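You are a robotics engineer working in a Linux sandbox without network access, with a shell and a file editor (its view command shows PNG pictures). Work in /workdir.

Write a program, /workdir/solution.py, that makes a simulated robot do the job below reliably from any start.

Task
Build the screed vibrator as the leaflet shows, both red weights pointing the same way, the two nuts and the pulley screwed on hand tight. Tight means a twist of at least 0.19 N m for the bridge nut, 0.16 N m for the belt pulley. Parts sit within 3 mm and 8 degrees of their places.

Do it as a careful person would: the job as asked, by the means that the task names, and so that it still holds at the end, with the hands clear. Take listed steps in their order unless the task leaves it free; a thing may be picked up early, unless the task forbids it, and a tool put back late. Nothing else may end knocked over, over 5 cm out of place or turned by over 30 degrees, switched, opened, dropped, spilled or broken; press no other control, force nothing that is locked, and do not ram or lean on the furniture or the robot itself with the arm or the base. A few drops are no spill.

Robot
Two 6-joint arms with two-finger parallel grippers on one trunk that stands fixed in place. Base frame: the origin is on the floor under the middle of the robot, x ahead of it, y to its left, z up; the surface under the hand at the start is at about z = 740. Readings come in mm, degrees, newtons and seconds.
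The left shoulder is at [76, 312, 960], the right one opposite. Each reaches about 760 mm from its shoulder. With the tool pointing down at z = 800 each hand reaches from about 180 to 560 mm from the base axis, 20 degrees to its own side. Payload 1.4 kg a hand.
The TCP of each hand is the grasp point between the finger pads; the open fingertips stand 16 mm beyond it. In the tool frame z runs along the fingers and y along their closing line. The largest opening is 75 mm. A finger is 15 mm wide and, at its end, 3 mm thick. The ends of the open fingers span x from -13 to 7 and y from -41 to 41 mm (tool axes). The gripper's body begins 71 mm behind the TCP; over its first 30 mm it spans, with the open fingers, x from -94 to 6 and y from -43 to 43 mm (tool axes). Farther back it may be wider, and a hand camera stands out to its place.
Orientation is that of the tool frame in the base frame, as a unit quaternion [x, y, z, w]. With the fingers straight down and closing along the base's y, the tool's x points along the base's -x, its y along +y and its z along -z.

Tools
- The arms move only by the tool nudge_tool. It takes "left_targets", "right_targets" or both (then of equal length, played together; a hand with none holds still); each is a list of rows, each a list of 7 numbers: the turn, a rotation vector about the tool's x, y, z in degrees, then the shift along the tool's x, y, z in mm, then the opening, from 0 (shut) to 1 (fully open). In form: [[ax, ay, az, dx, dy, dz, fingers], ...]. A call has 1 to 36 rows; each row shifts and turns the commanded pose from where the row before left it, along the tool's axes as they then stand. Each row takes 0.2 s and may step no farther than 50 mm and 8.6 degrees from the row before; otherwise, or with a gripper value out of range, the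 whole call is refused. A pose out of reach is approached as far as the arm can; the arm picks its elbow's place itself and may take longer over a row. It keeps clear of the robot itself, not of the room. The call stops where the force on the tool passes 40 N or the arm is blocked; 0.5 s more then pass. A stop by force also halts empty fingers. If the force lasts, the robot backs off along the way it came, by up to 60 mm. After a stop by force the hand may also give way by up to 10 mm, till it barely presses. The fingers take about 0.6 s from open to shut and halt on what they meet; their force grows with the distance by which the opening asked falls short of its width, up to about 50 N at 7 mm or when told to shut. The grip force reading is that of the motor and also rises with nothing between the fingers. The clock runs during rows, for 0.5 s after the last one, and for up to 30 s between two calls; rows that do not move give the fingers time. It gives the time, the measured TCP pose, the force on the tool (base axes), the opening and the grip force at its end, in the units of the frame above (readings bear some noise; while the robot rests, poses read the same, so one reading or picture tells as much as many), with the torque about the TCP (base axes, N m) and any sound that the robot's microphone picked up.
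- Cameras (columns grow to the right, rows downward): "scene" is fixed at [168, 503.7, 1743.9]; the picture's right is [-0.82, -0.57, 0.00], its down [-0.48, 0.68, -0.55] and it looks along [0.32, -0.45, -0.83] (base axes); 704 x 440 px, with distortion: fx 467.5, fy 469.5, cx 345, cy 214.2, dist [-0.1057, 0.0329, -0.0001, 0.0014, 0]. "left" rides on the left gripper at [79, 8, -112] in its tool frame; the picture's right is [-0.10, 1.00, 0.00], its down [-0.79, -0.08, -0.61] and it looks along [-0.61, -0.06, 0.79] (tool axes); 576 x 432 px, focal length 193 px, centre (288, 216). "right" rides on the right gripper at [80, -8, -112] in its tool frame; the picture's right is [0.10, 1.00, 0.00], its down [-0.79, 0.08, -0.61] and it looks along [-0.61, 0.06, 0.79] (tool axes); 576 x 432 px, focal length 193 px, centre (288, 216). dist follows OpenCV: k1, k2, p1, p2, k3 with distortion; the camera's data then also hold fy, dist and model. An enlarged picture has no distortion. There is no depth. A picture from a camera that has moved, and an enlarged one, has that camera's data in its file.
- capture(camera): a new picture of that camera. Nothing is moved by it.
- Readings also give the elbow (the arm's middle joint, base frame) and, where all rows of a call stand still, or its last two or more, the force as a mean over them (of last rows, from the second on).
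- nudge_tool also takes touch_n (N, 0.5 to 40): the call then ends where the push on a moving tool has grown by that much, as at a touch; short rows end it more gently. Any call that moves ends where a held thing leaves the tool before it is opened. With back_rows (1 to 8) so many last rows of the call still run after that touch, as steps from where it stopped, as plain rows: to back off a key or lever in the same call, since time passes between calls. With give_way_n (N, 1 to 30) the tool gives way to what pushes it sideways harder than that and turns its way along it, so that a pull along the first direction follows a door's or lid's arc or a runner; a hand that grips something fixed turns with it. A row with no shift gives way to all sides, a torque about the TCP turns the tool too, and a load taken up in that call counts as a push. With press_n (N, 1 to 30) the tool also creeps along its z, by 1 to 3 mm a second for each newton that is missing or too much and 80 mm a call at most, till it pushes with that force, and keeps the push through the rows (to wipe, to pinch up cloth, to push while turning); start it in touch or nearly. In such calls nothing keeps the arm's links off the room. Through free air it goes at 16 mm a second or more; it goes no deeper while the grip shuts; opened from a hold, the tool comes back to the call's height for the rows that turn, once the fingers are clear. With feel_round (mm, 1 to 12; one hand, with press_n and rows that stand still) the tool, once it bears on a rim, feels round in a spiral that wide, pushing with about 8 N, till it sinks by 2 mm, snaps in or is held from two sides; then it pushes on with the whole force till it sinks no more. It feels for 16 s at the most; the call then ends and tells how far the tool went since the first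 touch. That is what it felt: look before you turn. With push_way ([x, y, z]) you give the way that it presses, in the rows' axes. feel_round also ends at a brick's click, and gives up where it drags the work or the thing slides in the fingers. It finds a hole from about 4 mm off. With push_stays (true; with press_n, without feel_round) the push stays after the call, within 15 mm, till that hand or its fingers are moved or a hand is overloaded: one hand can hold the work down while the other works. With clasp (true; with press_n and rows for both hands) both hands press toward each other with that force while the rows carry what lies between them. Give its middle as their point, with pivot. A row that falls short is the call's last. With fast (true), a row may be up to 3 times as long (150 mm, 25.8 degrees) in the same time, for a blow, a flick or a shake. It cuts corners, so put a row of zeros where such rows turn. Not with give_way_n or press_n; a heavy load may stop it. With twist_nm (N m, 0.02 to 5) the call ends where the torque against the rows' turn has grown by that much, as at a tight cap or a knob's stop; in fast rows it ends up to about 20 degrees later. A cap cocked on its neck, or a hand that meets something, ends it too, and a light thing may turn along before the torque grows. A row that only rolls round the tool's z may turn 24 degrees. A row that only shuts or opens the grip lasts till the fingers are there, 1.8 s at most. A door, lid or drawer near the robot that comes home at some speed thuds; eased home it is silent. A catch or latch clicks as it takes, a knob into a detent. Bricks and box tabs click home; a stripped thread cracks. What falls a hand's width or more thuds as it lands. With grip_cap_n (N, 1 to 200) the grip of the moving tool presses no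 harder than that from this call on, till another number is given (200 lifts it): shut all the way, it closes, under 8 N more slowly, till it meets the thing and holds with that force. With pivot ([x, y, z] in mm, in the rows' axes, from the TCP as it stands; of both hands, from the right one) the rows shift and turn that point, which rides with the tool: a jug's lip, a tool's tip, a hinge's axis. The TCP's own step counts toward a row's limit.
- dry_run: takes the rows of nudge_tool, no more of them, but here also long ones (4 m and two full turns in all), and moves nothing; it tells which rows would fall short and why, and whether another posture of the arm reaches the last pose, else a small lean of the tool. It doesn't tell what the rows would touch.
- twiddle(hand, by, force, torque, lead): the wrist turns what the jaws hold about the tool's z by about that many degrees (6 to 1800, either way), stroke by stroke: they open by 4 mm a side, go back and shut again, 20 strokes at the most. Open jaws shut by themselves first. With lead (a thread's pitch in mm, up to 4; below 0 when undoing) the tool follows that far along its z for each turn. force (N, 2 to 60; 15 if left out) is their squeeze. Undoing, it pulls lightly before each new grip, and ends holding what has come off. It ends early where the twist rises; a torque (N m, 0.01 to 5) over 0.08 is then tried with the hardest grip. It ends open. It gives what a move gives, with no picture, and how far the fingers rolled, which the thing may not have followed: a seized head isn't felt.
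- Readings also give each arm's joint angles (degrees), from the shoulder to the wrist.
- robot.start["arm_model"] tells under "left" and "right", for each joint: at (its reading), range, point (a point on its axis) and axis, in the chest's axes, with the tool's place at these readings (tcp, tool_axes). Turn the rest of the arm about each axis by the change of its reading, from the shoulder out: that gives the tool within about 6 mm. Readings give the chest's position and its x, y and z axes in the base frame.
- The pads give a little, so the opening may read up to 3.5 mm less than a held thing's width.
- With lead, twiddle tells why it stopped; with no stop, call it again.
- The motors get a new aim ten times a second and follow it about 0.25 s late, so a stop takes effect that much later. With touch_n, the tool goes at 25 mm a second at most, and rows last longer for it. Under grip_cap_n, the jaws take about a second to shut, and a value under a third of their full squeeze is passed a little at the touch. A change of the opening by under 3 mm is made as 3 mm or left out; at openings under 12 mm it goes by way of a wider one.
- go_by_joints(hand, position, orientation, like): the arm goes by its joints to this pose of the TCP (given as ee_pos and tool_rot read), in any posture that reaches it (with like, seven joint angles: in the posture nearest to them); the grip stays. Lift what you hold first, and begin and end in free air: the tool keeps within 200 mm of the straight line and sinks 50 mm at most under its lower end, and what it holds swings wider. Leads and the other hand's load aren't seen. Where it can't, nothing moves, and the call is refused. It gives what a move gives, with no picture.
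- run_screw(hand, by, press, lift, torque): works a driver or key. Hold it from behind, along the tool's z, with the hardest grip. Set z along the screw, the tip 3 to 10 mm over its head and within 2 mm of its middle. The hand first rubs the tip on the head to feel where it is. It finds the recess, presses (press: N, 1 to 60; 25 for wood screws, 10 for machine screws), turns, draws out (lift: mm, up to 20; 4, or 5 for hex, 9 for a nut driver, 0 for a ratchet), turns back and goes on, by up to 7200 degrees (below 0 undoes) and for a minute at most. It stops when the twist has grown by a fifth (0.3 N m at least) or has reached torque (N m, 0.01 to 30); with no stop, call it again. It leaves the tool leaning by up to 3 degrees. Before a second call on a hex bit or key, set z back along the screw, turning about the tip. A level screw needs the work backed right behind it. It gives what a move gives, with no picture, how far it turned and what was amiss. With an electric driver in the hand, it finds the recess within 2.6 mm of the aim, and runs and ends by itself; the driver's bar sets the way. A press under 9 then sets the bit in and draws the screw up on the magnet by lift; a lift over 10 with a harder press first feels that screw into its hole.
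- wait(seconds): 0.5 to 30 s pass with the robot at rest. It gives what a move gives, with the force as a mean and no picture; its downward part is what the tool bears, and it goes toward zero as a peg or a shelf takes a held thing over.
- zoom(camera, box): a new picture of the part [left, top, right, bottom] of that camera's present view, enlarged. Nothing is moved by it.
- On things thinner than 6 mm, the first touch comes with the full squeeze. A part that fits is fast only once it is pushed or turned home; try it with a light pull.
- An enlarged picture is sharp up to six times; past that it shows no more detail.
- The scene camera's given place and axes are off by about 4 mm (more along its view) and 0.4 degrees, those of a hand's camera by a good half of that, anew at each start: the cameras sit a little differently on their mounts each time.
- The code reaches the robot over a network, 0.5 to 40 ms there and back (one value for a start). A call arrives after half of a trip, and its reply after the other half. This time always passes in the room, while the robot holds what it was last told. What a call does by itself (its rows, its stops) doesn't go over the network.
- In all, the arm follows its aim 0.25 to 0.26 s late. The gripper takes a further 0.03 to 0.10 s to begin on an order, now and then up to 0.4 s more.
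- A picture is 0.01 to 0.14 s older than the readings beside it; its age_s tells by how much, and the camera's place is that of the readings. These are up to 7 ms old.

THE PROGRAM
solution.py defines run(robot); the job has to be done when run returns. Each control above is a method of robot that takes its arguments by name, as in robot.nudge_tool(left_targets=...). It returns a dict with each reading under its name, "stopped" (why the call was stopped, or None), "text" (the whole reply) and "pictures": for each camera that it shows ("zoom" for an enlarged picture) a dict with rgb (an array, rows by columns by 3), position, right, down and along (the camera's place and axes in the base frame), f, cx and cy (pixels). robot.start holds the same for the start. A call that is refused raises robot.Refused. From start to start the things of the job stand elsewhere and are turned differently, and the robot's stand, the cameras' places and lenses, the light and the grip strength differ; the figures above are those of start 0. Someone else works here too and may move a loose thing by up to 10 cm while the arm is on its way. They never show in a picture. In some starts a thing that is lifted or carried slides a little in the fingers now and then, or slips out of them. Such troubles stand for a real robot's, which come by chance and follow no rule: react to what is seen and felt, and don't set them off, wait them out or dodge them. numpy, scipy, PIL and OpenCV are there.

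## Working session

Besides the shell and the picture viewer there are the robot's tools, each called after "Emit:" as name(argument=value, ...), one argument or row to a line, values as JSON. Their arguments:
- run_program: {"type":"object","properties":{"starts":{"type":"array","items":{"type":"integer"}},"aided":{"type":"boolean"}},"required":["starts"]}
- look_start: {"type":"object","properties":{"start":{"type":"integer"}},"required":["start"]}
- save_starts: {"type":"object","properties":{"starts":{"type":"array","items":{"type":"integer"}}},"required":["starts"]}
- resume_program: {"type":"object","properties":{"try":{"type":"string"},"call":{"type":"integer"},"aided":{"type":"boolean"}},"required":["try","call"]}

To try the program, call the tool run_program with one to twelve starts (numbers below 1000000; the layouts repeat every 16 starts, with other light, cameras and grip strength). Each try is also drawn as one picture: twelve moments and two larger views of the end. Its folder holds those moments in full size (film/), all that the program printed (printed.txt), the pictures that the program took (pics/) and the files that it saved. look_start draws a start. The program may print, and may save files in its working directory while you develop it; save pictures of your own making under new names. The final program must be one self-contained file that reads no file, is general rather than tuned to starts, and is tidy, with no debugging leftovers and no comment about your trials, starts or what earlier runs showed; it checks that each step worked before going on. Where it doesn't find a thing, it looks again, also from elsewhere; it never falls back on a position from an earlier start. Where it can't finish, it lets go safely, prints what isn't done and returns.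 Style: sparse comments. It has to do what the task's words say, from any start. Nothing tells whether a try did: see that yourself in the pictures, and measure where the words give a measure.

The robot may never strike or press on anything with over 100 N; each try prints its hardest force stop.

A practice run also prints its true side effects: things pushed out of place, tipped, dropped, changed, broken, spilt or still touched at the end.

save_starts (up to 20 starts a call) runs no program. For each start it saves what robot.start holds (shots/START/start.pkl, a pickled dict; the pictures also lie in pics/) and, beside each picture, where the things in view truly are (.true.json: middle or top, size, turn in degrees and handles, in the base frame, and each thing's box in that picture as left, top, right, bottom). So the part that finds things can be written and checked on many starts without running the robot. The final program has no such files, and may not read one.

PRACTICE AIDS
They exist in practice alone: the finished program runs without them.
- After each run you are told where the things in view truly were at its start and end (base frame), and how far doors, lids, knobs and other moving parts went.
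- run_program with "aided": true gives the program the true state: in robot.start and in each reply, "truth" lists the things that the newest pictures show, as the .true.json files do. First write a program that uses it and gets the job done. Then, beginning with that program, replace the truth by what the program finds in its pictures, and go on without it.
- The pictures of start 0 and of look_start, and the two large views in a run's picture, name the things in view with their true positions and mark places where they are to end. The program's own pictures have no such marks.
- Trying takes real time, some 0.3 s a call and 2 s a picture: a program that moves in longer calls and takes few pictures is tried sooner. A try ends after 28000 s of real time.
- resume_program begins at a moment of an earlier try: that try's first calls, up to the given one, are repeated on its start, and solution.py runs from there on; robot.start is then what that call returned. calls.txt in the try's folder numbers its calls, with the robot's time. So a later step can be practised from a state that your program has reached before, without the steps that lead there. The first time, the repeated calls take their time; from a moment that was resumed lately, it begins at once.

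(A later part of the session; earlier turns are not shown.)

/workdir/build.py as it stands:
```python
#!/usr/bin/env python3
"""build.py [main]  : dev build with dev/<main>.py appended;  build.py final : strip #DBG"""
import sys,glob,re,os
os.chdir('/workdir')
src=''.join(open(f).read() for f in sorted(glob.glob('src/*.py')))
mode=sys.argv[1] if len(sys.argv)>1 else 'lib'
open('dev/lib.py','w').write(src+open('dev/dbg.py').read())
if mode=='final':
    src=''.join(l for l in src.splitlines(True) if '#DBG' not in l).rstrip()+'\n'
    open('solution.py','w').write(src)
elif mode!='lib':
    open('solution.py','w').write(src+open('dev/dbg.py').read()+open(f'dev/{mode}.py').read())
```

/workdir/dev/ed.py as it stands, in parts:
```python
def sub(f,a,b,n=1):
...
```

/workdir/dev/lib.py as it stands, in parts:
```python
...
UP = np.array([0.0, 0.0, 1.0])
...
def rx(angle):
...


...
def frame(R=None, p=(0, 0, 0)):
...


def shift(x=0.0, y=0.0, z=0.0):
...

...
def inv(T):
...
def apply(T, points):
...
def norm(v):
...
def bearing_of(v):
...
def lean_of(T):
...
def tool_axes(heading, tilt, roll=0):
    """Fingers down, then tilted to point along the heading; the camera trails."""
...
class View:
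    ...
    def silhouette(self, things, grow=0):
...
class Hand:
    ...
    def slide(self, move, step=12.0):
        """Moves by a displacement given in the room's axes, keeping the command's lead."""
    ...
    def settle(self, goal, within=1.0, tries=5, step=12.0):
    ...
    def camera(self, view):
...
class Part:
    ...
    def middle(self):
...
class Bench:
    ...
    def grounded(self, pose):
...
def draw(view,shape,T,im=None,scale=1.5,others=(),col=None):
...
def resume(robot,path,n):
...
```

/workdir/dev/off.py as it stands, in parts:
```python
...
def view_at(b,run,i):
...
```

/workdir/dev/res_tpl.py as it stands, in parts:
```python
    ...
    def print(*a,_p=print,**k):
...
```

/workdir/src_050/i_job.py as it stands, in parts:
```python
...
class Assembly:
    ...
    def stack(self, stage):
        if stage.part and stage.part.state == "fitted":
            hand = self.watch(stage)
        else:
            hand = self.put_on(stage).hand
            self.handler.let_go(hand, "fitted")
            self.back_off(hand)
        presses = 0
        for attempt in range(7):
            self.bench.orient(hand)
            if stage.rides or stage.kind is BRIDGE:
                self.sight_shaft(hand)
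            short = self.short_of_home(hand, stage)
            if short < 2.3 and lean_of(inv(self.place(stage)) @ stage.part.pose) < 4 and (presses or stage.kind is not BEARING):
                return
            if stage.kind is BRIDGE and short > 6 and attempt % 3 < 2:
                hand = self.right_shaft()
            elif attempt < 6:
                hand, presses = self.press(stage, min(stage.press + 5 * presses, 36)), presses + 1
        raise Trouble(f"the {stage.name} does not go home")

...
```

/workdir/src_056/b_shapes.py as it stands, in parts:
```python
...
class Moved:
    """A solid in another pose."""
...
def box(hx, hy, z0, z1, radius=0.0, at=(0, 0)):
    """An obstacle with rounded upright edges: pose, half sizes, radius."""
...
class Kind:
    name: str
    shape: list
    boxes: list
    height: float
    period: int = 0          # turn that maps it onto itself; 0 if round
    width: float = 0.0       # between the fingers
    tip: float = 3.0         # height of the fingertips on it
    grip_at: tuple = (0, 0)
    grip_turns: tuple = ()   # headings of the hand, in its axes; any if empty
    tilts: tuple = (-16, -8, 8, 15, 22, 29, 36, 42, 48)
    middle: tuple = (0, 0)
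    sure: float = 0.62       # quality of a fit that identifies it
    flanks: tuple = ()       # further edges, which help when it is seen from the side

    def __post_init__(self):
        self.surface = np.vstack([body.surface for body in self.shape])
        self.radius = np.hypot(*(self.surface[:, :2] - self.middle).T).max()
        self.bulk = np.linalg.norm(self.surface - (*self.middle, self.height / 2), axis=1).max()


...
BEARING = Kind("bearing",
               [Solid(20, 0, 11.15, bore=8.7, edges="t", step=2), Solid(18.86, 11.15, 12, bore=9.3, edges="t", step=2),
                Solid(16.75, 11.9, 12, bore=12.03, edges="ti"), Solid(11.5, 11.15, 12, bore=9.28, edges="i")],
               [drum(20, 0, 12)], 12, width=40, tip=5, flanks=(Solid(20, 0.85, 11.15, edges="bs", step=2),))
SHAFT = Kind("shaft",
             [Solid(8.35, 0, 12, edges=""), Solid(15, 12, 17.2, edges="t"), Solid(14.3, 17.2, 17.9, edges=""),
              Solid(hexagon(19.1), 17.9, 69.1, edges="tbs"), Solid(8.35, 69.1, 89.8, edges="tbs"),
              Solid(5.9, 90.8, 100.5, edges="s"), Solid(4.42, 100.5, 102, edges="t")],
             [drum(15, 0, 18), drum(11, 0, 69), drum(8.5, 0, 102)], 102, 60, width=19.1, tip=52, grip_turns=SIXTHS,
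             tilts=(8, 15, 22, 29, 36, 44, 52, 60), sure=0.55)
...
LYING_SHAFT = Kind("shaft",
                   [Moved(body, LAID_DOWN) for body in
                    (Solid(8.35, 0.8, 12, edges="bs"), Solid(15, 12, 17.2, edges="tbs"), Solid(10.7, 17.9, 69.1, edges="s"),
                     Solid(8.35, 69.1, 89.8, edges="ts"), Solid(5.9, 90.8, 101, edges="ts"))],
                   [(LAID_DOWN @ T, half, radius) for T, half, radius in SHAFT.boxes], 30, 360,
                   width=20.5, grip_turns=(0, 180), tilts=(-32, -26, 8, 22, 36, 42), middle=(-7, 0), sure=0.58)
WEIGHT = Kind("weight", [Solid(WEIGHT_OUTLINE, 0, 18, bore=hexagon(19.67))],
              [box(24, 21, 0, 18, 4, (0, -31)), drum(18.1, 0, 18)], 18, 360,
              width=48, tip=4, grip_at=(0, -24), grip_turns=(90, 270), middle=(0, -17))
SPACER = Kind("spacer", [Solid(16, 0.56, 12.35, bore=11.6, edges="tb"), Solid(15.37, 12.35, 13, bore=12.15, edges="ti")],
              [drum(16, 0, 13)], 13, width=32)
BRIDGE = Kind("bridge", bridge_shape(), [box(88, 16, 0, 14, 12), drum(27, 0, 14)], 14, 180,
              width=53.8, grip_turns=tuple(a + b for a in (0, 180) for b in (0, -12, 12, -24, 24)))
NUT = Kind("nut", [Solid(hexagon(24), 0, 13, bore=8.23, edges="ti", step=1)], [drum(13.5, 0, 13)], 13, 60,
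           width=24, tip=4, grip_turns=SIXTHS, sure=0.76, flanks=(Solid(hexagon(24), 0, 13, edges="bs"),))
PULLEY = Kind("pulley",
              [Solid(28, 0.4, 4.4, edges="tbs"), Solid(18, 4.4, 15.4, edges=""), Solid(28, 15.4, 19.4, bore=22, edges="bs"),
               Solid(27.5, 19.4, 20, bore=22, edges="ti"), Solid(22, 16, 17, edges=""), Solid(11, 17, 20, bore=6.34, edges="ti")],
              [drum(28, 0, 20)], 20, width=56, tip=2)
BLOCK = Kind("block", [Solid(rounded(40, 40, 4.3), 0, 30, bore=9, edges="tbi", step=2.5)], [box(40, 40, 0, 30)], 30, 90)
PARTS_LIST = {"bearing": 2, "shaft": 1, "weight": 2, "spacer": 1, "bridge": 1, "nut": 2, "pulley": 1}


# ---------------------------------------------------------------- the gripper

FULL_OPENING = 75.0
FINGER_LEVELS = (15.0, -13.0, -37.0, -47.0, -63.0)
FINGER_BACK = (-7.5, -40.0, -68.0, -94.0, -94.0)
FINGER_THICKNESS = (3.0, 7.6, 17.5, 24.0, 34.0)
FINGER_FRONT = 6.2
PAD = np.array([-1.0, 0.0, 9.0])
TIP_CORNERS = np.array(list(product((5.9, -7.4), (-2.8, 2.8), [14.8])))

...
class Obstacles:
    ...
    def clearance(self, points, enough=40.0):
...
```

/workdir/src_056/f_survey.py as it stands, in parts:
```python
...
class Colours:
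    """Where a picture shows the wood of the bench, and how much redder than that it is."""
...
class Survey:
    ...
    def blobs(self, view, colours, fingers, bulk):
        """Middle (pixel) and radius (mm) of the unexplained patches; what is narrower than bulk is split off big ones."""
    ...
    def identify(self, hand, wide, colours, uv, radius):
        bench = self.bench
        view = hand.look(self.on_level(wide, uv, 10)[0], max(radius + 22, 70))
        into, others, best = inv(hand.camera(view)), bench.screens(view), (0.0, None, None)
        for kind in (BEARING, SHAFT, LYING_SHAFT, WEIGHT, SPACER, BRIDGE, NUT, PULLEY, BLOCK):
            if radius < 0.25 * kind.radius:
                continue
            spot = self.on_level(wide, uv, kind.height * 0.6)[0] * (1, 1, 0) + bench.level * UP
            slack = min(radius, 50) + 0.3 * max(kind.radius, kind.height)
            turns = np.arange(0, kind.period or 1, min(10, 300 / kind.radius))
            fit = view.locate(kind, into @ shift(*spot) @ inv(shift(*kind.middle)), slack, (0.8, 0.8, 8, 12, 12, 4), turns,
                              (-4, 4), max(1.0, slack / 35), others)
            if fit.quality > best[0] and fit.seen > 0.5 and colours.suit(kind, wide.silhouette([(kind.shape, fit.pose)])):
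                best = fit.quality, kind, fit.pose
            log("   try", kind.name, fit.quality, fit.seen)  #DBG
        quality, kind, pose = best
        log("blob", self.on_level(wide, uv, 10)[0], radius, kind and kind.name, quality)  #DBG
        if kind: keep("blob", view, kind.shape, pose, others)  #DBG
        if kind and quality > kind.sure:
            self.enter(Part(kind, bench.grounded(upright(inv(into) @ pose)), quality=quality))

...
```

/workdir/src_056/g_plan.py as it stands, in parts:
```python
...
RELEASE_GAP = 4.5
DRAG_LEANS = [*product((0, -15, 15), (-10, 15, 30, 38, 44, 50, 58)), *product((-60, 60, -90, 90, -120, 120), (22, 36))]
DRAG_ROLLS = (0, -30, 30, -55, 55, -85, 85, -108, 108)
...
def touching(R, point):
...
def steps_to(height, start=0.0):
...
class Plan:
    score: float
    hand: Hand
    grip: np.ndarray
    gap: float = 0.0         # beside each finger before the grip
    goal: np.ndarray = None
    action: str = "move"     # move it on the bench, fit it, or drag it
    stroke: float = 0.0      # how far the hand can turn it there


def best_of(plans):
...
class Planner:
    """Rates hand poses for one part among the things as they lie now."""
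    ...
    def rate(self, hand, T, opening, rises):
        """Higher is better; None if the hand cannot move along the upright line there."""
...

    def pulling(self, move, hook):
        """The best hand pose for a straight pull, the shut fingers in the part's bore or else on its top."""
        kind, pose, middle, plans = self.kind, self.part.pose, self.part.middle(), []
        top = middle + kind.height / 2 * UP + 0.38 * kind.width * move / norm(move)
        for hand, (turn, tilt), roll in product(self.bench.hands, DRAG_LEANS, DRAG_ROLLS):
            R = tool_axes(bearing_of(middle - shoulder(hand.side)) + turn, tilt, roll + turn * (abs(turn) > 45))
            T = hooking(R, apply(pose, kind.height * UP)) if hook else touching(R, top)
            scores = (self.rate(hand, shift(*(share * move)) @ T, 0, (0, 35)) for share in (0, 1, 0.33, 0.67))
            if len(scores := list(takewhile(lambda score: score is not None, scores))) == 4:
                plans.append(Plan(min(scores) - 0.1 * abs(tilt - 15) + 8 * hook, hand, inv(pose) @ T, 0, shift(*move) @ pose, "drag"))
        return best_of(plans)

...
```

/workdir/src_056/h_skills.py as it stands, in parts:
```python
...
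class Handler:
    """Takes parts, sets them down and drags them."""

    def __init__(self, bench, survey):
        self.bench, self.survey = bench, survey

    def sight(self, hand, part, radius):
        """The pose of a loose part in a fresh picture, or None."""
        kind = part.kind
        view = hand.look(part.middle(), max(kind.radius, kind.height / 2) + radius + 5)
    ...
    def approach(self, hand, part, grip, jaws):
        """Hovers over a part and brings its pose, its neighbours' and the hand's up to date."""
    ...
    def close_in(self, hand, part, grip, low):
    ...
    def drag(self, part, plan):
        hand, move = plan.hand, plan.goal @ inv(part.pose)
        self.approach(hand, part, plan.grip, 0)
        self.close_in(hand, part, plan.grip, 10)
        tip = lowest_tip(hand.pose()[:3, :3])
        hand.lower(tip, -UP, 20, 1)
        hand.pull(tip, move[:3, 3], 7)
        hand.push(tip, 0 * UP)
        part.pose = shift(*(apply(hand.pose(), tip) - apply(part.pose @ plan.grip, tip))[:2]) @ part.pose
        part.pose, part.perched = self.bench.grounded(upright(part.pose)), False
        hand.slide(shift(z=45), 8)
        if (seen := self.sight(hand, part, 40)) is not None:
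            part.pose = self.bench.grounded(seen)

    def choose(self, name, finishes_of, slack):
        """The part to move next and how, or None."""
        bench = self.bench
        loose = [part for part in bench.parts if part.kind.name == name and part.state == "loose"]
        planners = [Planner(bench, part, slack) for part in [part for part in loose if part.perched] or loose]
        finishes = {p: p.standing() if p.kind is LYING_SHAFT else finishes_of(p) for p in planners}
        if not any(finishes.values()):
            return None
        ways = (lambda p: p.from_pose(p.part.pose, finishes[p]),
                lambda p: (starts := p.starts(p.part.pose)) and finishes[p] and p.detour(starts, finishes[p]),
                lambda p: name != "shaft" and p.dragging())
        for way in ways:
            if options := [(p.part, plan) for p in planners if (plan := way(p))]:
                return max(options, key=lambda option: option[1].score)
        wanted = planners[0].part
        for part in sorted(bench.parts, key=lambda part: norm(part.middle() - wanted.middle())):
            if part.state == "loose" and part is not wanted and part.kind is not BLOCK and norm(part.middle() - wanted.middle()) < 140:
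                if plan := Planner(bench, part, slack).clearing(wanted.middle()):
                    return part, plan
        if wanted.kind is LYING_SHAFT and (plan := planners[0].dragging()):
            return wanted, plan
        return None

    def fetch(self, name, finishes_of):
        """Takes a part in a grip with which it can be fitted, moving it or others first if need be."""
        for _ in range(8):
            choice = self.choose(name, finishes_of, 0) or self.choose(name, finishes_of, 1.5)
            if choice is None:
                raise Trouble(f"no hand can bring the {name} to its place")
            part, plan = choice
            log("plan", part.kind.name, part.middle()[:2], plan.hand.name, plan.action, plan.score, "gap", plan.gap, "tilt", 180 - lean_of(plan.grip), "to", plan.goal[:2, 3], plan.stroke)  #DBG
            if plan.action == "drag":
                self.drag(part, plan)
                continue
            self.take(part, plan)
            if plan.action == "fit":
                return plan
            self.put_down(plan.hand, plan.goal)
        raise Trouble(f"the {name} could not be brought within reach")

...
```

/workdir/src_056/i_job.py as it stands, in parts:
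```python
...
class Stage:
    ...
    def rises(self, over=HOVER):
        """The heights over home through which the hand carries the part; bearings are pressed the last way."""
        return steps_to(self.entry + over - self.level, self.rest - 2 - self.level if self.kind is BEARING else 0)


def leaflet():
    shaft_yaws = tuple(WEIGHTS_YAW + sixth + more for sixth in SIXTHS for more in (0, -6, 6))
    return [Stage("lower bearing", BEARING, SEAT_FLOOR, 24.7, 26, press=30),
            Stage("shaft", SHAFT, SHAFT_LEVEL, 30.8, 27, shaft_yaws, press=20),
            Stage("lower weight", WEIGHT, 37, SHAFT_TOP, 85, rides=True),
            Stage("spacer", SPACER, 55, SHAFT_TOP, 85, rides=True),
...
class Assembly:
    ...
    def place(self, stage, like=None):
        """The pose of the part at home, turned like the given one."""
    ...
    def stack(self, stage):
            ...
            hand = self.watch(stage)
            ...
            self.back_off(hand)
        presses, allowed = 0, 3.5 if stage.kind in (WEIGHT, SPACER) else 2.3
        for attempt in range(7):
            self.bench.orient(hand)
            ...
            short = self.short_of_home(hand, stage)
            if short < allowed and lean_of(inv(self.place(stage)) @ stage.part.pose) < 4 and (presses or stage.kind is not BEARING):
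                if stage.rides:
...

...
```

```bash
cd /workdir && K=runs/056_start104/k; ls $K | awk -F_ '$1>=748 && $1<=775' | tr '\n' ' '; python3 mont.py v/m.png 3 0.55 $K/0750_held.jpg $K/0760_blob.jpg $K/0760_around.jpg $K/0764_blob.jpg $K/0768_blob.jpg $K/0772_blob.jpg; ls runs/056_start104/pics | wc -l; ls runs/056_start104/pics | sed -n '300,306p'; cat src/c_vision.py; cat res.sh dev/res.py dev/off.py
```

```text
0750_held.jpg 0760_around.jpg 0760_blob.jpg 0764_around.jpg 0764_blob.jpg 0768_around.jpg 0768_blob.jpg 0772_around.jpg 0772_blob.jpg 0775_orient.jpg 1880
1263_zoom.png
1266_zoom.json
1266_zoom.png
1267_zoom.json
1267_zoom.png
126_zoom.json
126_zoom.png
# ---------------------------------------------------------------- edge fitting

@dataclass
class Fit:
    pose: np.ndarray     # in the camera's frame
    quality: float       # share of the expected edges that are there
    seen: float = 0.0    # share of the unobstructed edges that are in view


def hidden_by(shape, points, eye):
    return np.any([body.hides(points, eye) for body in shape], 0)


def disc(radius, cell, levels=(0,)):
    axis = np.arange(-int(radius / cell), int(radius / cell) + 1) * cell
    grid = np.stack(np.meshgrid(axis, axis, levels), -1).reshape(-1, 3)
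    return grid[np.hypot(grid[:, 0], grid[:, 1]) <= radius + cell / 2]


class View:
    """A picture; poses of things are in the camera's frame."""

    def __init__(self, picture):
        self.rgb, self.f = picture["rgb"], picture["f"]
        self.centre = np.array([picture["cx"], picture["cy"]]) - 0.5
        self.size = np.array(self.rgb.shape[1::-1])
        axes = np.array([picture["right"], picture["down"], picture["along"]], float).T
        self.told = frame(Rotation.from_matrix(axes).as_matrix(), picture["position"])
        self.image = cv2.GaussianBlur(np.sqrt(self.rgb.astype(np.float32) + 8) * 16, (0, 0), 0.8)
        self.blockers, self.joints, self.hand = [], None, None

    def pixels(self, X):
        return self.f * X[..., :2] / np.maximum(X[..., 2:], 1e-3) + self.centre

    def covers(self, X):
        uv = self.pixels(X)
        return (X[..., 2] > 20) & ((uv > 3) & (uv < self.size - 4)).all(-1)

    def meets(self, X, radius):
        """Whether a ball reaches into the picture."""
        ray = np.r_[(np.clip(self.pixels(X), 0, self.size) - self.centre) / self.f, 1]
        return X[2] > -radius and norm(np.cross(X, ray)) < radius * norm(ray)

    def shows(self, X, others=()):
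        keep = self.covers(X)
        for shape, T in (*others, *self.blockers):
            keep[keep] = ~hidden_by(shape, apply(inv(T), X[keep]), inv(T)[:3, 3])
        return keep

    def sample(self, uv, image=None):
        uv = uv.astype(np.float32)
        return cv2.remap(self.image if image is None else image, uv[..., 0], uv[..., 1],
                         cv2.INTER_LINEAR, borderMode=cv2.BORDER_REPLICATE)

    def silhouette(self, things, grow=0):
        mask = np.zeros(self.rgb.shape[:2], np.uint8)
        for shape, T in things:
            for X in (apply(T, body.surface) for body in shape):
                if X[:, 2].min() > 10:
                    cv2.fillConvexPoly(mask, cv2.convexHull(self.pixels(X).round().astype(np.int32)), 1)
        return cv2.dilate(mask, np.ones((2 * grow + 1,) * 2)) > 0

    def edges(self, shape, T, others=()):
        """Visible edge points and directions of a shape, and the share of them that nothing else hides."""
        eye = inv(T)[:3, 3]
        points, ways = (np.vstack(a) for a in zip(*(body.samples(eye) for body in shape)))
        sight = (eye - points) / np.linalg.norm(eye - points, axis=1)[:, None]
        own = ~hidden_by(shape, points, eye) & (abs((sight * ways).sum(1)) < 0.98)
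        keep = self.shows(apply(T, points[own]), others)
        return points[own][keep], ways[own][keep], keep.sum() / max(1, own.sum())

    def match(self, uv, normals, sigma):
        """Offset along each normal to the likeliest edge, and its weight."""
        reach = int(2.5 * sigma + 2)
        k = np.arange(-reach, reach + 0.1, 0.5)
        line, along = uv[:, None] + k[:, None] * normals[:, None], normals[:, None, ::-1] * (1, -1)
        profile = sum(self.sample(line + o * along) for o in (-1.5, 0, 1.5)) / 3
        slope = np.linalg.norm(profile[:, 2:] - profile[:, :-2], axis=2)
        a, b, c = slope[:, :-2], slope[:, 1:-1], slope[:, 2:]
        peak = (b >= a) & (b > c)
        at = np.where(peak, k[2:-2] + 0.25 * (a - c) / np.minimum(a - 2 * b + c, -1e-6), 0)
        weight = peak * b * b / (b * b + 100) * np.exp(-0.5 * (at / sigma) ** 2)
        best = np.arange(len(uv)), weight.argmax(1)
        return at[best], weight[best]

    def refine(self, shape, T, spread, sigmas=(5, 4, 3, 2, 1.5, 1, 1), others=(), prior=None):
        """Fits a pose to the edges; spread is its prior's sigmas (turns, shifts) in the shape's axes."""
        prior, stiffness = T if prior is None else prior, np.diag(1 / np.square(np.array(spread, float)))
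        for sigma in sigmas:
            points, ways, seen = self.edges(shape, T, others)
            if len(points) < 12:
                return Fit(T, 0.0)
            X = apply(T, points)
            uv = self.pixels(X)
            normals = (self.pixels(X + 0.2 * ways @ T[:3, :3].T) - uv)[:, ::-1] * (1, -1)
            normals /= np.linalg.norm(normals, axis=1)[:, None] + 1e-9
            offset, weight = self.match(uv, normals, sigma)
            pull = np.c_[normals, -(normals * X[:, :2]).sum(1) / X[:, 2]] * self.f / X[:, 2:] @ T[:3, :3]
            J, E, x = np.c_[np.radians(np.cross(points, pull)), pull], inv(T) @ prior, np.zeros(6)
            back = stiffness @ np.r_[rotvec(E), E[:3, 3]]
            for _ in range(4):
                w = weight / (1 + ((offset - J @ x) / (0.5 * sigma)) ** 2) / (1 + sigma) ** 2
                x = np.linalg.solve(J.T @ (J * w[:, None]) + stiffness, J.T @ (w * offset) + back)
            T = T @ frame(rot(x[:3]), x[3:])
        return Fit(T, float(np.mean(np.minimum(1, 2 * weight) * (abs(offset - J @ x) < 1))), seen)

    def directions(self, coarse):
        """Edge directions at a coarser scale, as complex numbers with the doubled angle."""
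        small = cv2.resize(self.image, None, fx=1 / coarse, fy=1 / coarse, interpolation=cv2.INTER_AREA)
        gx, gy = (cv2.Sobel(small, cv2.CV_32F, *d, scale=0.125) for d in ((1, 0), (0, 1)))
        xx, yy, xy = (gx * gx).sum(2), (gy * gy).sum(2), (gx * gy).sum(2)
        doubled = cv2.GaussianBlur(np.dstack([yy - xx, -2 * xy]) / (xx + yy + 150)[..., None], (0, 0), 0.8)
        return np.pad(doubled[..., 0] + 1j * doubled[..., 1], 1)

    def scan(self, shape, poses, moves, coarse, others=(), count=3):
        """Tries each of the poses at each of the shifts; gives the best ones."""
        directions, moves, found = self.directions(coarse), np.asarray(moves, np.float32), []
        for T in poses:
            points, ways, _ = self.edges(shape, T, others)
            if len(points) < 12:
                continue
            pick = np.linspace(0, len(points) - 1, min(len(points), 100)).astype(int)
            X = apply(T, points[pick]).astype(np.float32)
            along = (self.pixels(X + 0.2 * ways[pick] @ T[:3, :3].T) - self.pixels(X)) @ (1, 1j)
            scale = np.float32(self.f / coarse) / np.maximum(X[:, 2] + moves[:, 2:], 1)
            u, v = (np.clip((X[:, k] + moves[:, k:k + 1]) * scale + np.float32((self.centre[k] + 0.5) / coarse + 1),
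                            0, directions.shape[1 - k] - 1).astype(np.int32) for k in (0, 1))
            score = (directions[v, u] @ np.exp(-2j * np.angle(along)).astype(np.complex64)).real / len(X)
            for _ in range(min(len(moves), count if len(poses) < 4 else 1)):
                best = score.argmax()
                found.append((float(score[best]), shift(*moves[best]) @ T))
                score[np.linalg.norm(moves - moves[best], axis=1) < 4 * coarse * X[:, 2].mean() / self.f] = -1
        return [T for _, T in sorted(found, key=lambda hit: -hit[0])[:count]]

    def find(self, shape, poses, moves, cell, spread, others=(), count=3):
        """The best fit among the poses and shifts, which lie about a cell apart."""
        coarse = max(1.0, cell * self.f / apply(poses[0], np.vstack([body.surface for body in shape]))[:, 2].mean())
        sigmas = (*np.geomspace(np.clip(1.5 * coarse, 3, 9), 1, 7), 1)
        fits = [self.refine(shape, T, spread, sigmas, others) for T in self.scan(shape, poses, moves, coarse, others, count)]
        return max(fits, key=lambda fit: fit.quality, default=Fit(poses[0], 0.0))

    def locate(self, kind, guess, radius, spread, turns=(0,), lifts=(0,), cell=0.7, others=(), count=3):
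        """Finds a thing that stands about like guess, within radius and at one of the turns and lifts."""
        middle = shift(*kind.middle)
        poses = [guess @ middle @ spin(turn) @ inv(middle) for turn in turns]
        return self.find(kind.shape, poses, disc(radius, cell, lifts) @ guess[:3, :3].T, cell, spread, others, count)
#!/bin/bash
# res.sh run N until
cd /workdir; (cat dev/full.py; echo "FROM,N,UNTIL='/workdir/runs/$1',$2,$3"; cat dev/res_tpl.py) > dev/res.py; python3 build.py res
def run(robot):
    import traceback
    robot=Rec(robot); QUIET.update(['cal','base','yellow','fingers','   try']); LOGF[0]=open('log.txt','w')
    global print
    def print(*a,_p=print,**k):
        _p(*a,**k); log('PRINT',*a)
    A=Assembly(Bench(robot))
    try:
        A.bench.get_bearings(); A.survey.everything(); checkpoint(A)
        A.build()
    except Trouble as t: print('GAVE UP',t)
    except Exception: print(traceback.format_exc()[-900:])
    try: A.leave()
    finally: savelog(); print('time',round(time.time()-T0))
FROM,N,UNTIL='/workdir/runs/054_start94',4,5
_checkpoint=checkpoint
def checkpoint(A):
    _checkpoint(A)
    if len(A.done)>=UNTIL: raise Trouble('test over')
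def run(robot):
    import traceback
    robot=Rec(robot); QUIET.update(['cal','base','yellow','fingers','   try']); LOGF[0]=open('log.txt','w')
    global print
    def print(*a,_p=print,**k):
        _p(*a,**k); log('PRINT',*a)
    A=resume(robot,FROM,N)
    for h in A.bench.hands: h.note(robot.start)
    try: A.build()
    except Trouble as t: print('GAVE UP',t)
    except Exception: print(traceback.format_exc()[-900:])
    try: A.leave()
    finally: savelog(); print('time',round(time.time()-T0))
import sys;sys.path.insert(0,'/workdir/dev')
from lib import *
from PIL import Image
_c={}
def calls(run):
    if run not in _c: _c[run]=pickle.load(open(f'/workdir/runs/{run}/log.pkl','rb'))
    return _c[run]
def pic(run,i):
    """picture of the i-th (0-based) logged call"""
    p=list(calls(run)[i][2]['pictures'].values())[0]
    for f in sorted(glob.glob(f'/workdir/runs/{run}/pics/*.json')):
        if 'true' in f: continue
        d=json.load(open(f))
        if np.allclose(d['position'],p['position']) and abs(d['f']-p['f'])<.01 and abs(d['cx']-p['cx'])<.01 and abs(d.get('age_s',0)-p.get('age_s',0))<1e-4:
            d['rgb']=np.array(Image.open(f[:-5]+'.png').convert('RGB')); return d
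def view_at(b,run,i):
    n,k,d=calls(run)[i]; h=[h for h in b.hands if h.name==k['camera']][0]; h.note(d); return h,h.view_of(pic(run,i))
```

View /workdir/v/m.png

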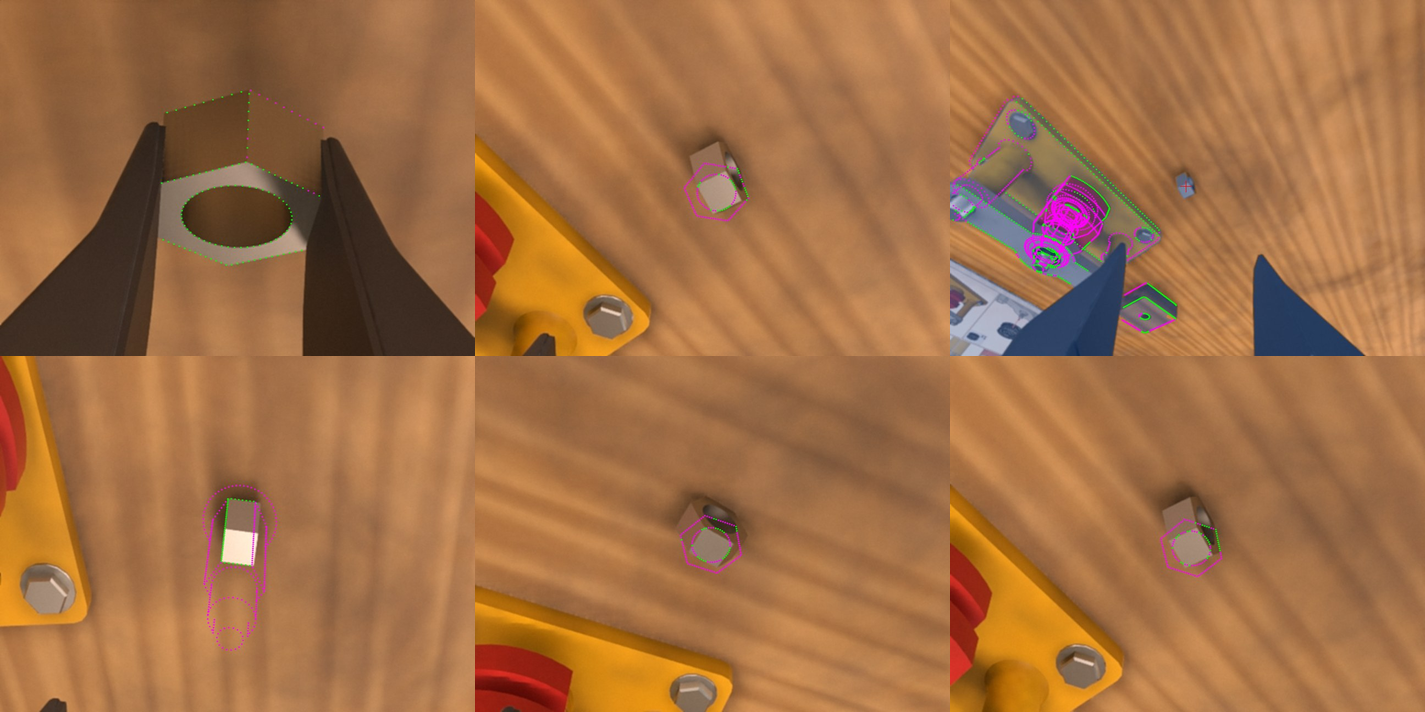

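```bash
cd /workdir && cat dev/ed.py && sed -n '1,75p' src/a_geo.py && grep -n "def tool_axes" -A6 src/*.py && for f in runs/05[1346]_start*/log.txt; do sed -n '/DONE 1 /,/DONE 2 /p' $f | grep -E "press |gauge shaft" | cut -c1-90 | (c=$(cat); if echo "$c" | grep -q press; then echo $f; echo "$c"; fi); done; sed -n '1,60p' src/e_bench.py
```

```text
def sub(f,a,b,n=1):
    f='/workdir/'+f; s=open(f).read(); assert a in s,(f,a); open(f,'w').write(s.replace(a,b,n))
def span(f,a,b,new):
    """replace from the start of a up to (not including) b; b=None -> to the end"""
    f='/workdir/'+f; s=open(f).read(); i=s.index(a); j=len(s) if b is None else s.index(b,i+1); open(f,'w').write(s[:i]+new+s[j:])
"""Assembles the screed vibrator with two soft arms, guided by their hand cameras.

Poses are 4x4 matrices in mm and degrees. The arms' joint offsets are calibrated on the
fixed base plate, and every fine move is corrected from edge fits of the parts' outlines.
"""
from contextlib import suppress
from dataclasses import dataclass, replace
from itertools import permutations, product, takewhile

import cv2
import numpy as np
from scipy.optimize import least_squares
from scipy.spatial import ConvexHull
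from scipy.spatial.transform import Rotation

SIDE = {"left": 1, "right": -1}
NOMINAL_BENCH = 740.0
UP = np.array([0.0, 0.0, 1.0])


class Trouble(Exception):
    """A step did not work out."""


# ---------------------------------------------------------------- frames and kinematics

def cos_sin(angle):
    return np.cos(np.radians(angle)), np.sin(np.radians(angle))


def rx(angle):
    c, s = cos_sin(angle)
    return np.array([[1, 0, 0], [0, c, -s], [0, s, c]])


def ry(angle):
    c, s = cos_sin(angle)
    return np.array([[c, 0, s], [0, 1, 0], [-s, 0, c]])


def rz(angle):
    c, s = cos_sin(angle)
    return np.array([[c, -s, 0], [s, c, 0], [0, 0, 1]])


def rot(vector):
    return cv2.Rodrigues(np.radians(np.asarray(vector, float)))[0]


def rotvec(T):
    return Rotation.from_matrix(T[:3, :3]).as_rotvec(degrees=True)


def frame(R=None, p=(0, 0, 0)):
    T = np.eye(4)
    if R is not None:
        T[:3, :3] = R
    T[:3, 3] = p
    return T


def shift(x=0.0, y=0.0, z=0.0):
    return frame(p=(x, y, z))


def spin(angle):
    return frame(rz(angle))


def inv(T):
    return frame(T[:3, :3].T, -T[:3, :3].T @ T[:3, 3])


def apply(T, points):
    return np.asarray(points, float) @ T[:3, :3].T + T[:3, 3]
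src/a_geo.py:103:def tool_axes(heading, tilt, roll=0):
src/a_geo.py-104-    """Fingers down, then tilted to point along the heading; the camera trails."""
src/a_geo.py-105-    return rz(heading) @ ry(180 - tilt) @ rz(roll)
src/a_geo.py-106-
src/a_geo.py-107-
src/a_geo.py-108-def between(A, B, step, turn):
src/a_geo.py-109-    """Poses from A (left out) to B, at most step and turn apart."""
# ---------------------------------------------------------------- what is where

@dataclass(eq=False)
class Part:
    kind: Kind
    pose: np.ndarray
    state: str = "loose"         # loose, held, fitted, lost or fixture
    grip: np.ndarray = None      # the tool's pose in its axes, as planned
    in_hand: np.ndarray = None   # its pose in the tool's axes, as measured
    quality: float = 1.0         # of the fit that identified it
    perched: bool = False        # lies on the base or on another thing, maybe aslant

    def middle(self):
        return apply(self.pose, (*self.kind.middle, self.kind.height / 2))

    def boxes(self):
        return [(self.pose @ T, half, radius) for T, half, radius in self.kind.boxes]


ROBOT_BOXES = [box(130, 402, 785, 880, at=(52, 0)), box(120, 402, 700, 785, at=(42, 0)), drum(45, 860, 1800),
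               *(box(138, 36, 700, 900, 12, (52, 396 * s)) for s in (-1, 1)),
               *(drum(50, 860, 1010, (60, 300 * s)) for s in (-1, 1))]
ROUTES = (None, 999), (320, 999), (260, 999), (320, 25), (260, 25)    # reach to draw in to, and upright rise before that


def posture(side, swing, reach, height, tilt):
    """Joint angles with the TCP that far from the shoulder, at that height over the bench."""
    p = shoulder(side) * (1, 1, 0) + rz(swing) @ (reach, 0, NOMINAL_BENCH + height)
    return inverse(side, frame(tool_axes(swing, tilt), p))


def yellow(rgb):
    r, g, b = cv2.GaussianBlur(rgb, (0, 0), 1).astype(float).transpose(2, 0, 1) + 1
    return (b < 0.3 * r) & (g > 0.6 * r) & (g < 0.95 * r) & (r > 70)


class Bench:
    """Knows the base, the parts and the obstacles, and moves the hands among them."""

    def __init__(self, robot):
        self.robot = robot
        self.hands = [Hand(robot, name) for name in SIDE]
        self.base, self.level = None, NOMINAL_BENCH
        self.parts, self.clutter, self.sightings = [], [], []
        self.landmarks = []   # fitted parts that have become one with the base
        self.ground = None    # lines around the bench top
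        self.failures = []    # hand poses at which something went wrong

    def obstacles(self, without=(), snug=False):
        """All that the hand has to avoid; when snug, without the margin in front of the robot."""
        boxes = self.clutter + [(shift(x=-12 * snug) @ T, half, radius) for T, half, radius in ROBOT_BOXES]
        for part in [self.base, *self.parts]:
            if part and part.state not in ("held", "lost") and part not in without:
                boxes += part.boxes()
        return Obstacles(boxes, self.level)

    def supports(self, points, margin):
        return (points[:, :2] @ self.ground[:, :2].T + self.ground[:, 2]).max(1) < -margin

    def grounded(self, pose):
```

```bash
cd /workdir && cat > /tmp/e.py <<'E'
import sys; sys.path.insert(0,'/workdir/dev')
from ed import *
sub('src/b_shapes.py','''    flanks: tuple = ()       # further edges, which help when it is seen from the side
''','''    flanks: tuple = ()       # further edges, which help when it is seen from the side
    flat: "Kind" = None      # if it stands on its rim, what it is once laid flat
''')
sub('src/b_shapes.py','''PARTS_LIST = {''','''PARTS_LIST = {''')
sub('src/b_shapes.py','''"nut": 2, "pulley": 1}
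''','''"nut": 2, "pulley": 1}


def on_rim(kind):
    """A part as it may come to stand when it drops, its axis along y."""
    faces = [frame(rx(turn), kind.width / 2 * UP) @ shift(z=-kind.height / 2) for turn in (90, -90)]
    shape = [Moved(body, T) for T in faces for body in kind.shape] + [Moved(body, faces[0]) for body in kind.flanks]
    return Kind(kind.name, shape, [box(kind.radius, kind.height / 2, 0, kind.width)], kind.width, 180, tilts=(), flat=kind)


ON_RIM = [on_rim(kind) for kind in (BEARING, SPACER, NUT, PULLEY)]
''')
sub('src/f_survey.py','''        for kind in (BEARING, SHAFT, LYING_SHAFT, WEIGHT, SPACER, BRIDGE, NUT, PULLEY, BLOCK):
''','''        dropped = [kind for kind in ON_RIM if any(p.state == "lost" and p.kind.name == kind.name for p in bench.parts)]
        for kind in (BEARING, SHAFT, LYING_SHAFT, WEIGHT, SPACER, BRIDGE, NUT, PULLEY, BLOCK, *dropped):
''')
sub('src/g_plan.py','''# move it on the bench, fit it, or drag it''','''# move it on the bench, fit it, drag it or topple it''')
sub('src/g_plan.py','''    def pulling(self, move, hook):''','''    def toppling(self):
        """A rising push with the side of the shut fingers against the face of a part that stands on its rim."""
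        kind, pose, plans = self.kind, self.part.pose, []
        for side in (1, -1):
            goal = pose @ shift(y=side * (kind.height + kind.flat.height) / 2)
            room = self.others.clearance(apply(goal, kind.flat.surface), 20)
            start = np.array([0, -side * (kind.flat.height / 2 + 11), 0.62 * kind.height - 4])
            for hand, turn, skew, tilt in product(self.bench.hands, (0, 180), (0, -15, 15), kind.flat.tilts):
                grip = touching(tool_axes(turn + skew, tilt), start)
                scores = [self.rate(hand, pose @ shift(*(share * TOPPLE * (1, side, 1))) @ grip, 0, (0, 50)) for share in (0, 1)]
                if None not in scores:
                    plans.append(Plan(min(scores) + room - 0.2 * abs(skew) - 0.1 * abs(tilt - 20), hand, grip, 0, goal, "topple"))
        return best_of(plans)

    def pulling(self, move, hook):''')
sub('src/g_plan.py','''DRAG_LEANS =''','''TOPPLE = np.array([0.0, 26.0, 15.0])
DRAG_LEANS =''')
sub('src/h_skills.py','''    def choose(self, name, finishes_of, slack):
        """The part to move next and how, or None."""
        bench = self.bench
        loose = [part for part in bench.parts if part.kind.name == name and part.state == "loose"]
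''','''    def topple(self, part, plan):
        hand, fall = plan.hand, inv(part.pose) @ plan.goal
        self.approach(hand, part, plan.grip, 0)
        self.close_in(hand, part, plan.grip, 0.4 * part.kind.height + 12)
        hand.settle(part.pose @ plan.grip, 1.3, 4, 6)
        hand.slide(shift(*(part.pose[:3, :3] @ (TOPPLE * (1, np.sign(fall[1, 3]), 1)))), 3)
        hand.slide(shift(z=30), 8)
        part.kind, part.pose = part.kind.flat, part.pose @ fall
        self.look_again(hand, part)

    def look_again(self, hand, part):
        if (seen := self.sight(hand, part, 40)) is not None:
            part.pose = self.bench.grounded(seen)

    def choose(self, name, finishes_of, slack):
        """The part to move next and how, or None."""
        bench = self.bench
        for part in bench.parts:
            if part.kind.flat and part.state == "loose" and (plan := Planner(bench, part, slack).toppling()):
                return part, plan
        loose = [part for part in bench.parts if part.kind.name == name and part.state == "loose"]
''')
sub('src/h_skills.py','''        hand.slide(shift(z=45), 8)
        if (seen := self.sight(hand, part, 40)) is not None:
            part.pose = self.bench.grounded(seen)

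    def topple''','''        hand.slide(shift(z=45), 8)
        self.look_again(hand, part)

    def topple''')
sub('src/h_skills.py','''            if plan.action == "drag":
                self.drag(part, plan)
                continue
''','''            if shove := {"drag": self.drag, "topple": self.topple}.get(plan.action):
                shove(part, plan)
                continue
''')
sub('src/h_skills.py','"""Takes parts, sets them down and drags them."""','"""Takes parts, sets them down, drags them and lays them flat."""')
sub('src/i_job.py','''        return steps_to(self.entry + over - self.level, self.rest - 2 - self.level if self.kind is BEARING else 0)
''','''        return steps_to(self.entry + over - self.level, self.rest - 2 - self.level if self.kind is BEARING else 0)

    def allowance(self, presses):
        """How far short of home the part may be left after so many presses. The shaft has to carry the weights."""
        if self.kind is BEARING and not presses:
            return -np.inf
        return {WEIGHT: 3.5, SPACER: 3.5, SHAFT: min(0.5 + 0.5 * presses, 2.3)}.get(self.kind, 2.3)
''')
sub('src/i_job.py','''        presses, allowed = 0, 3.5 if stage.kind in (WEIGHT, SPACER) else 2.3
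''','''        presses = 0
''')
sub('src/i_job.py','''            if short < allowed and lean_of(inv(self.place(stage)) @ stage.part.pose) < 4 and (presses or stage.kind is not BEARING):''',
'''            if short < stage.allowance(presses) and lean_of(inv(self.place(stage)) @ stage.part.pose) < 4:''')
E
python3 /tmp/e.py && python3 build.py lib && cat > dev/t41.py <<'E'
from off import *
run='056_start104'; A=resume(None,'../runs/'+run,7); b=A.bench
nut=min((p for p in b.parts if p.kind is NUT),key=lambda p:norm(p.middle()[:2]-(394,48))); nut.state='lost'
for i in (760,764,768,772):
    h,wide=view_at(b,run,i-2); h,view=view_at(b,run,i-1); h.fix=np.eye(4)
    h.look=lambda *a,v=view:v
    col=Colours(wide.rgb); fingers=wide.silhouette(wide.blockers,4)
    bl=A.survey.blobs(wide,col,fingers,61); t=time.time()
    nut.state='lost'
    A.survey.identify(h,wide,col,*bl[0]); print(time.time()-t,nut.state,nut.kind.flat is not None,nut.pose[:3,3],bearing_of(nut.pose[:,0]))
    cv2.imwrite(f'../v/rim{i}.png',draw(view,nut.kind.shape,inv(h.camera(view))@nut.pose)[...,::-1])
t=time.time(); p=Planner(b,nut).toppling(); print(p.score,p.hand.name,180-lean_of(p.grip),p.goal[:3,3],time.time()-t)
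E
cd dev && python3 t41.py
```

```text
[0 1s]    try bearing 0.1 1.0
[0 1s]    try shaft 0.08 1.0
[0 1s]    try shaft 0.12 0.83
[0 2s]    try weight 0.12 1.0
[0 2s]    try spacer 0.15 1.0
[0 2s]    try nut 0.2 1.0
[0 2s]    try pulley 0.07 1.0
[0 2s]    try block 0.16 0.97
[0 2s]    try nut 0.77 1.0
[0 2s] blob [404.94  55.61 749.74] 14.19 nut 0.77
1.7678196430206299 loose True [403.57  53.94 739.74] 77.73916782706618Traceback (most recent call last):
  File "/workdir/dev/t41.py", line 10, in <module>
    A.survey.identify(h,wide,col,*bl[0]); print(time.time()-t,nut.state,nut.kind.flat is not None,nut.pose[:3,3],bearing_of(nut.pose[:,0]))
                                  ~~^^^
IndexError: list index out of range
```

```bash
cd /workdir/dev && sed -i 's/    bl=A.survey.blobs/    nut.state="lost"; QUIET.add("   try"); bl=A.survey.blobs/' t41.py && python3 t41.py && cd .. && python3 - <<'E'
import cv2,numpy as np
ims=[cv2.imread(f'v/rim{i}.png') for i in (760,764,768,772)]
h,w=ims[0].shape[:2]
cv2.imwrite('v/m.png',np.hstack([cv2.resize(im[h//2-110:h//2+110,w//2-110:w//2+110],None,fx=1.6,fy=1.6) for im in ims]))
E
```

```text
[0 2s] blob [404.94  55.61 749.74] 14.19 nut 0.77
1.6632106304168701 loose True [403.57  53.94 739.74] 77.73916782706618
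[0 4s] blob [403.38  55.25 749.74] 15.39 nut 0.82
1.6980292797088623 loose True [404.35  52.43 739.74] 77.16317111007885
[0 6s] blob [406.87  56.3  749.74] 15.73 nut 0.75
1.8172452449798584 loose True [402.67  52.59 739.74] 77.44526534233363
[0 7s] blob [406.54  54.62 749.74] 15.18 nut 0.88
1.709284782409668 loose True [403.57  50.55 739.74] 77.26477883420002
34.6062242139741 right 22.0 [421.61  46.47 739.74] 0.2096560001373291
```

View /workdir/v/m.png

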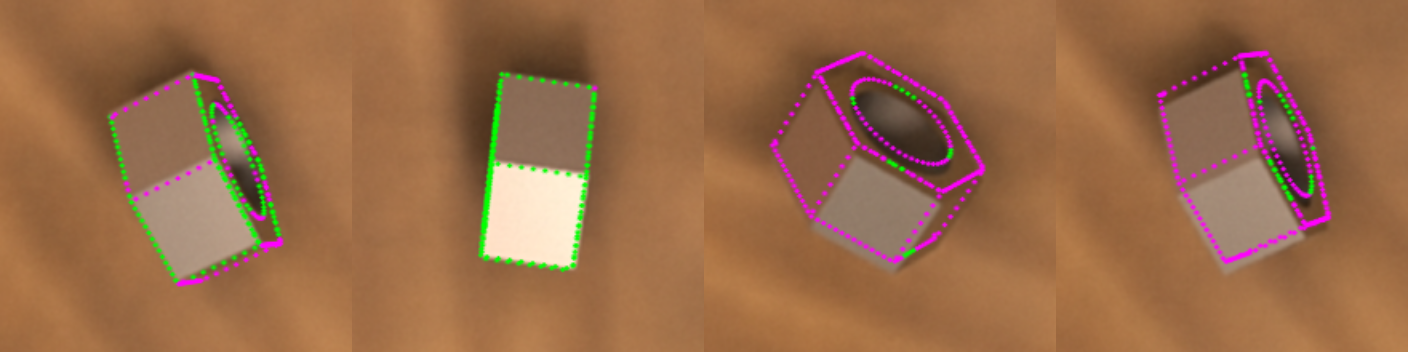

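```bash
cd /workdir && sed -n '748,757p' runs/056_start104/calls.txt && cat dev/res_tpl.py | head -3 && sed -i 's/^    for h in A.bench.hands: h.note(robot.start)$/    for h in A.bench.hands:\n        old=h.reading; h.note(robot.start)\n        if norm((old-h.reading)[:3,3])>8: h.command=h.reading; h.rebase(); h.parked=False; h.jaws=h.opening; log("rebased",h.name)/' dev/res_tpl.py && ./res.sh 056_start104 7 8 && tail -16 solution.py
```

```text
748 976.7 s wait
749 977.8 s wait
750 977.8 s zoom
751 979.5 s nudge_tool
752 981.3 s nudge_tool
753 982.4 s nudge_tool
754 983.5 s wait
755 984.8 s nudge_tool
756 985.8 s wait
757 987.8 s nudge_tool
_checkpoint=checkpoint
def checkpoint(A):
    _checkpoint(A)
    if len(A.done)>=UNTIL: raise Trouble('test over')
def run(robot):
    import traceback
    robot=Rec(robot); QUIET.update(['cal','base','yellow','fingers','   try']); LOGF[0]=open('log.txt','w')
    global print
    def print(*a,_p=print,**k):
        _p(*a,**k); log('PRINT',*a)
    A=resume(robot,FROM,N)
    for h in A.bench.hands:
        old=h.reading; h.note(robot.start)
        if norm((old-h.reading)[:3,3])>8: h.command=h.reading; h.rebase(); h.parked=False; h.jaws=h.opening; log("rebased",h.name)
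    try: A.build()
    except Trouble as t: print('GAVE UP',t)
    except Exception: print(traceback.format_exc()[-900:])
    try: A.leave()
    finally: savelog(); print('time',round(time.time()-T0))
```

Emit:
resume_program(
  try="056_start104",
  call=756,
)

```text
start 104: the program ran to its end; ended at 1577 s after 363 calls; force stops 0; side effects: none; picture: runs/057_start104/film.png
truly, at the start (base frame, mm): sealed bearing middle [526.0, 279.0, 746.0], turned -175.0 degrees; vibrator shaft middle [459.0, 431.0, 791.0], turned 7.0 degrees; eccentric weight middle [325.0, -32.0, 749.0], turned 148.0 degrees; brass spacer middle [521.0, 143.0, 746.0], turned 95.0 degrees; eccentric weight middle [425.0, -67.0, 749.0], turned 112.0 degrees; sealed bearing middle [619.0, 83.0, 746.0], turned 47.0 degrees; bearing bridge middle [597.0, -154.0, 747.0], turned -27.0 degrees; bridge nut middle [393.0, 56.0, 746.0], turned 110.0 degrees; bridge nut middle [405.0, 349.0, 746.0], turned -148.0 degrees; belt pulley middle [414.0, -350.0, 750.0], turned -84.0 degrees; shaft block middle [600.0, 200.0, 755.0], turned -90.0 degrees
truly, at the end (base frame, mm): sealed bearing middle [520.0, 0.0, 765.0], turned 164.0 degrees; vibrator shaft middle [520.0, -1.0, 810.0], turned -26.0 degrees; eccentric weight middle [503.0, -2.0, 786.0], turned -86.0 degrees; brass spacer middle [519.0, 0.0, 802.0], turned 154.0 degrees; eccentric weight middle [503.0, -2.0, 817.0], turned -86.0 degrees; sealed bearing middle [519.0, 0.0, 834.0], turned 21.0 degrees; bearing bridge middle [520.0, 0.0, 838.0], turned 90.0 degrees; bridge nut middle [520.0, -72.0, 851.0], turned -124.0 degrees; bridge nut middle [405.0, 349.0, 746.0], turned -148.0 degrees; belt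 pulley middle [414.0, -350.0, 750.0], turned -84.0 degrees
first nut: the nut is not where it was
first nut: the nut is not where it was
first nut: the nut is not where it was
c8 362; GAVE UP test over
time 1329
```

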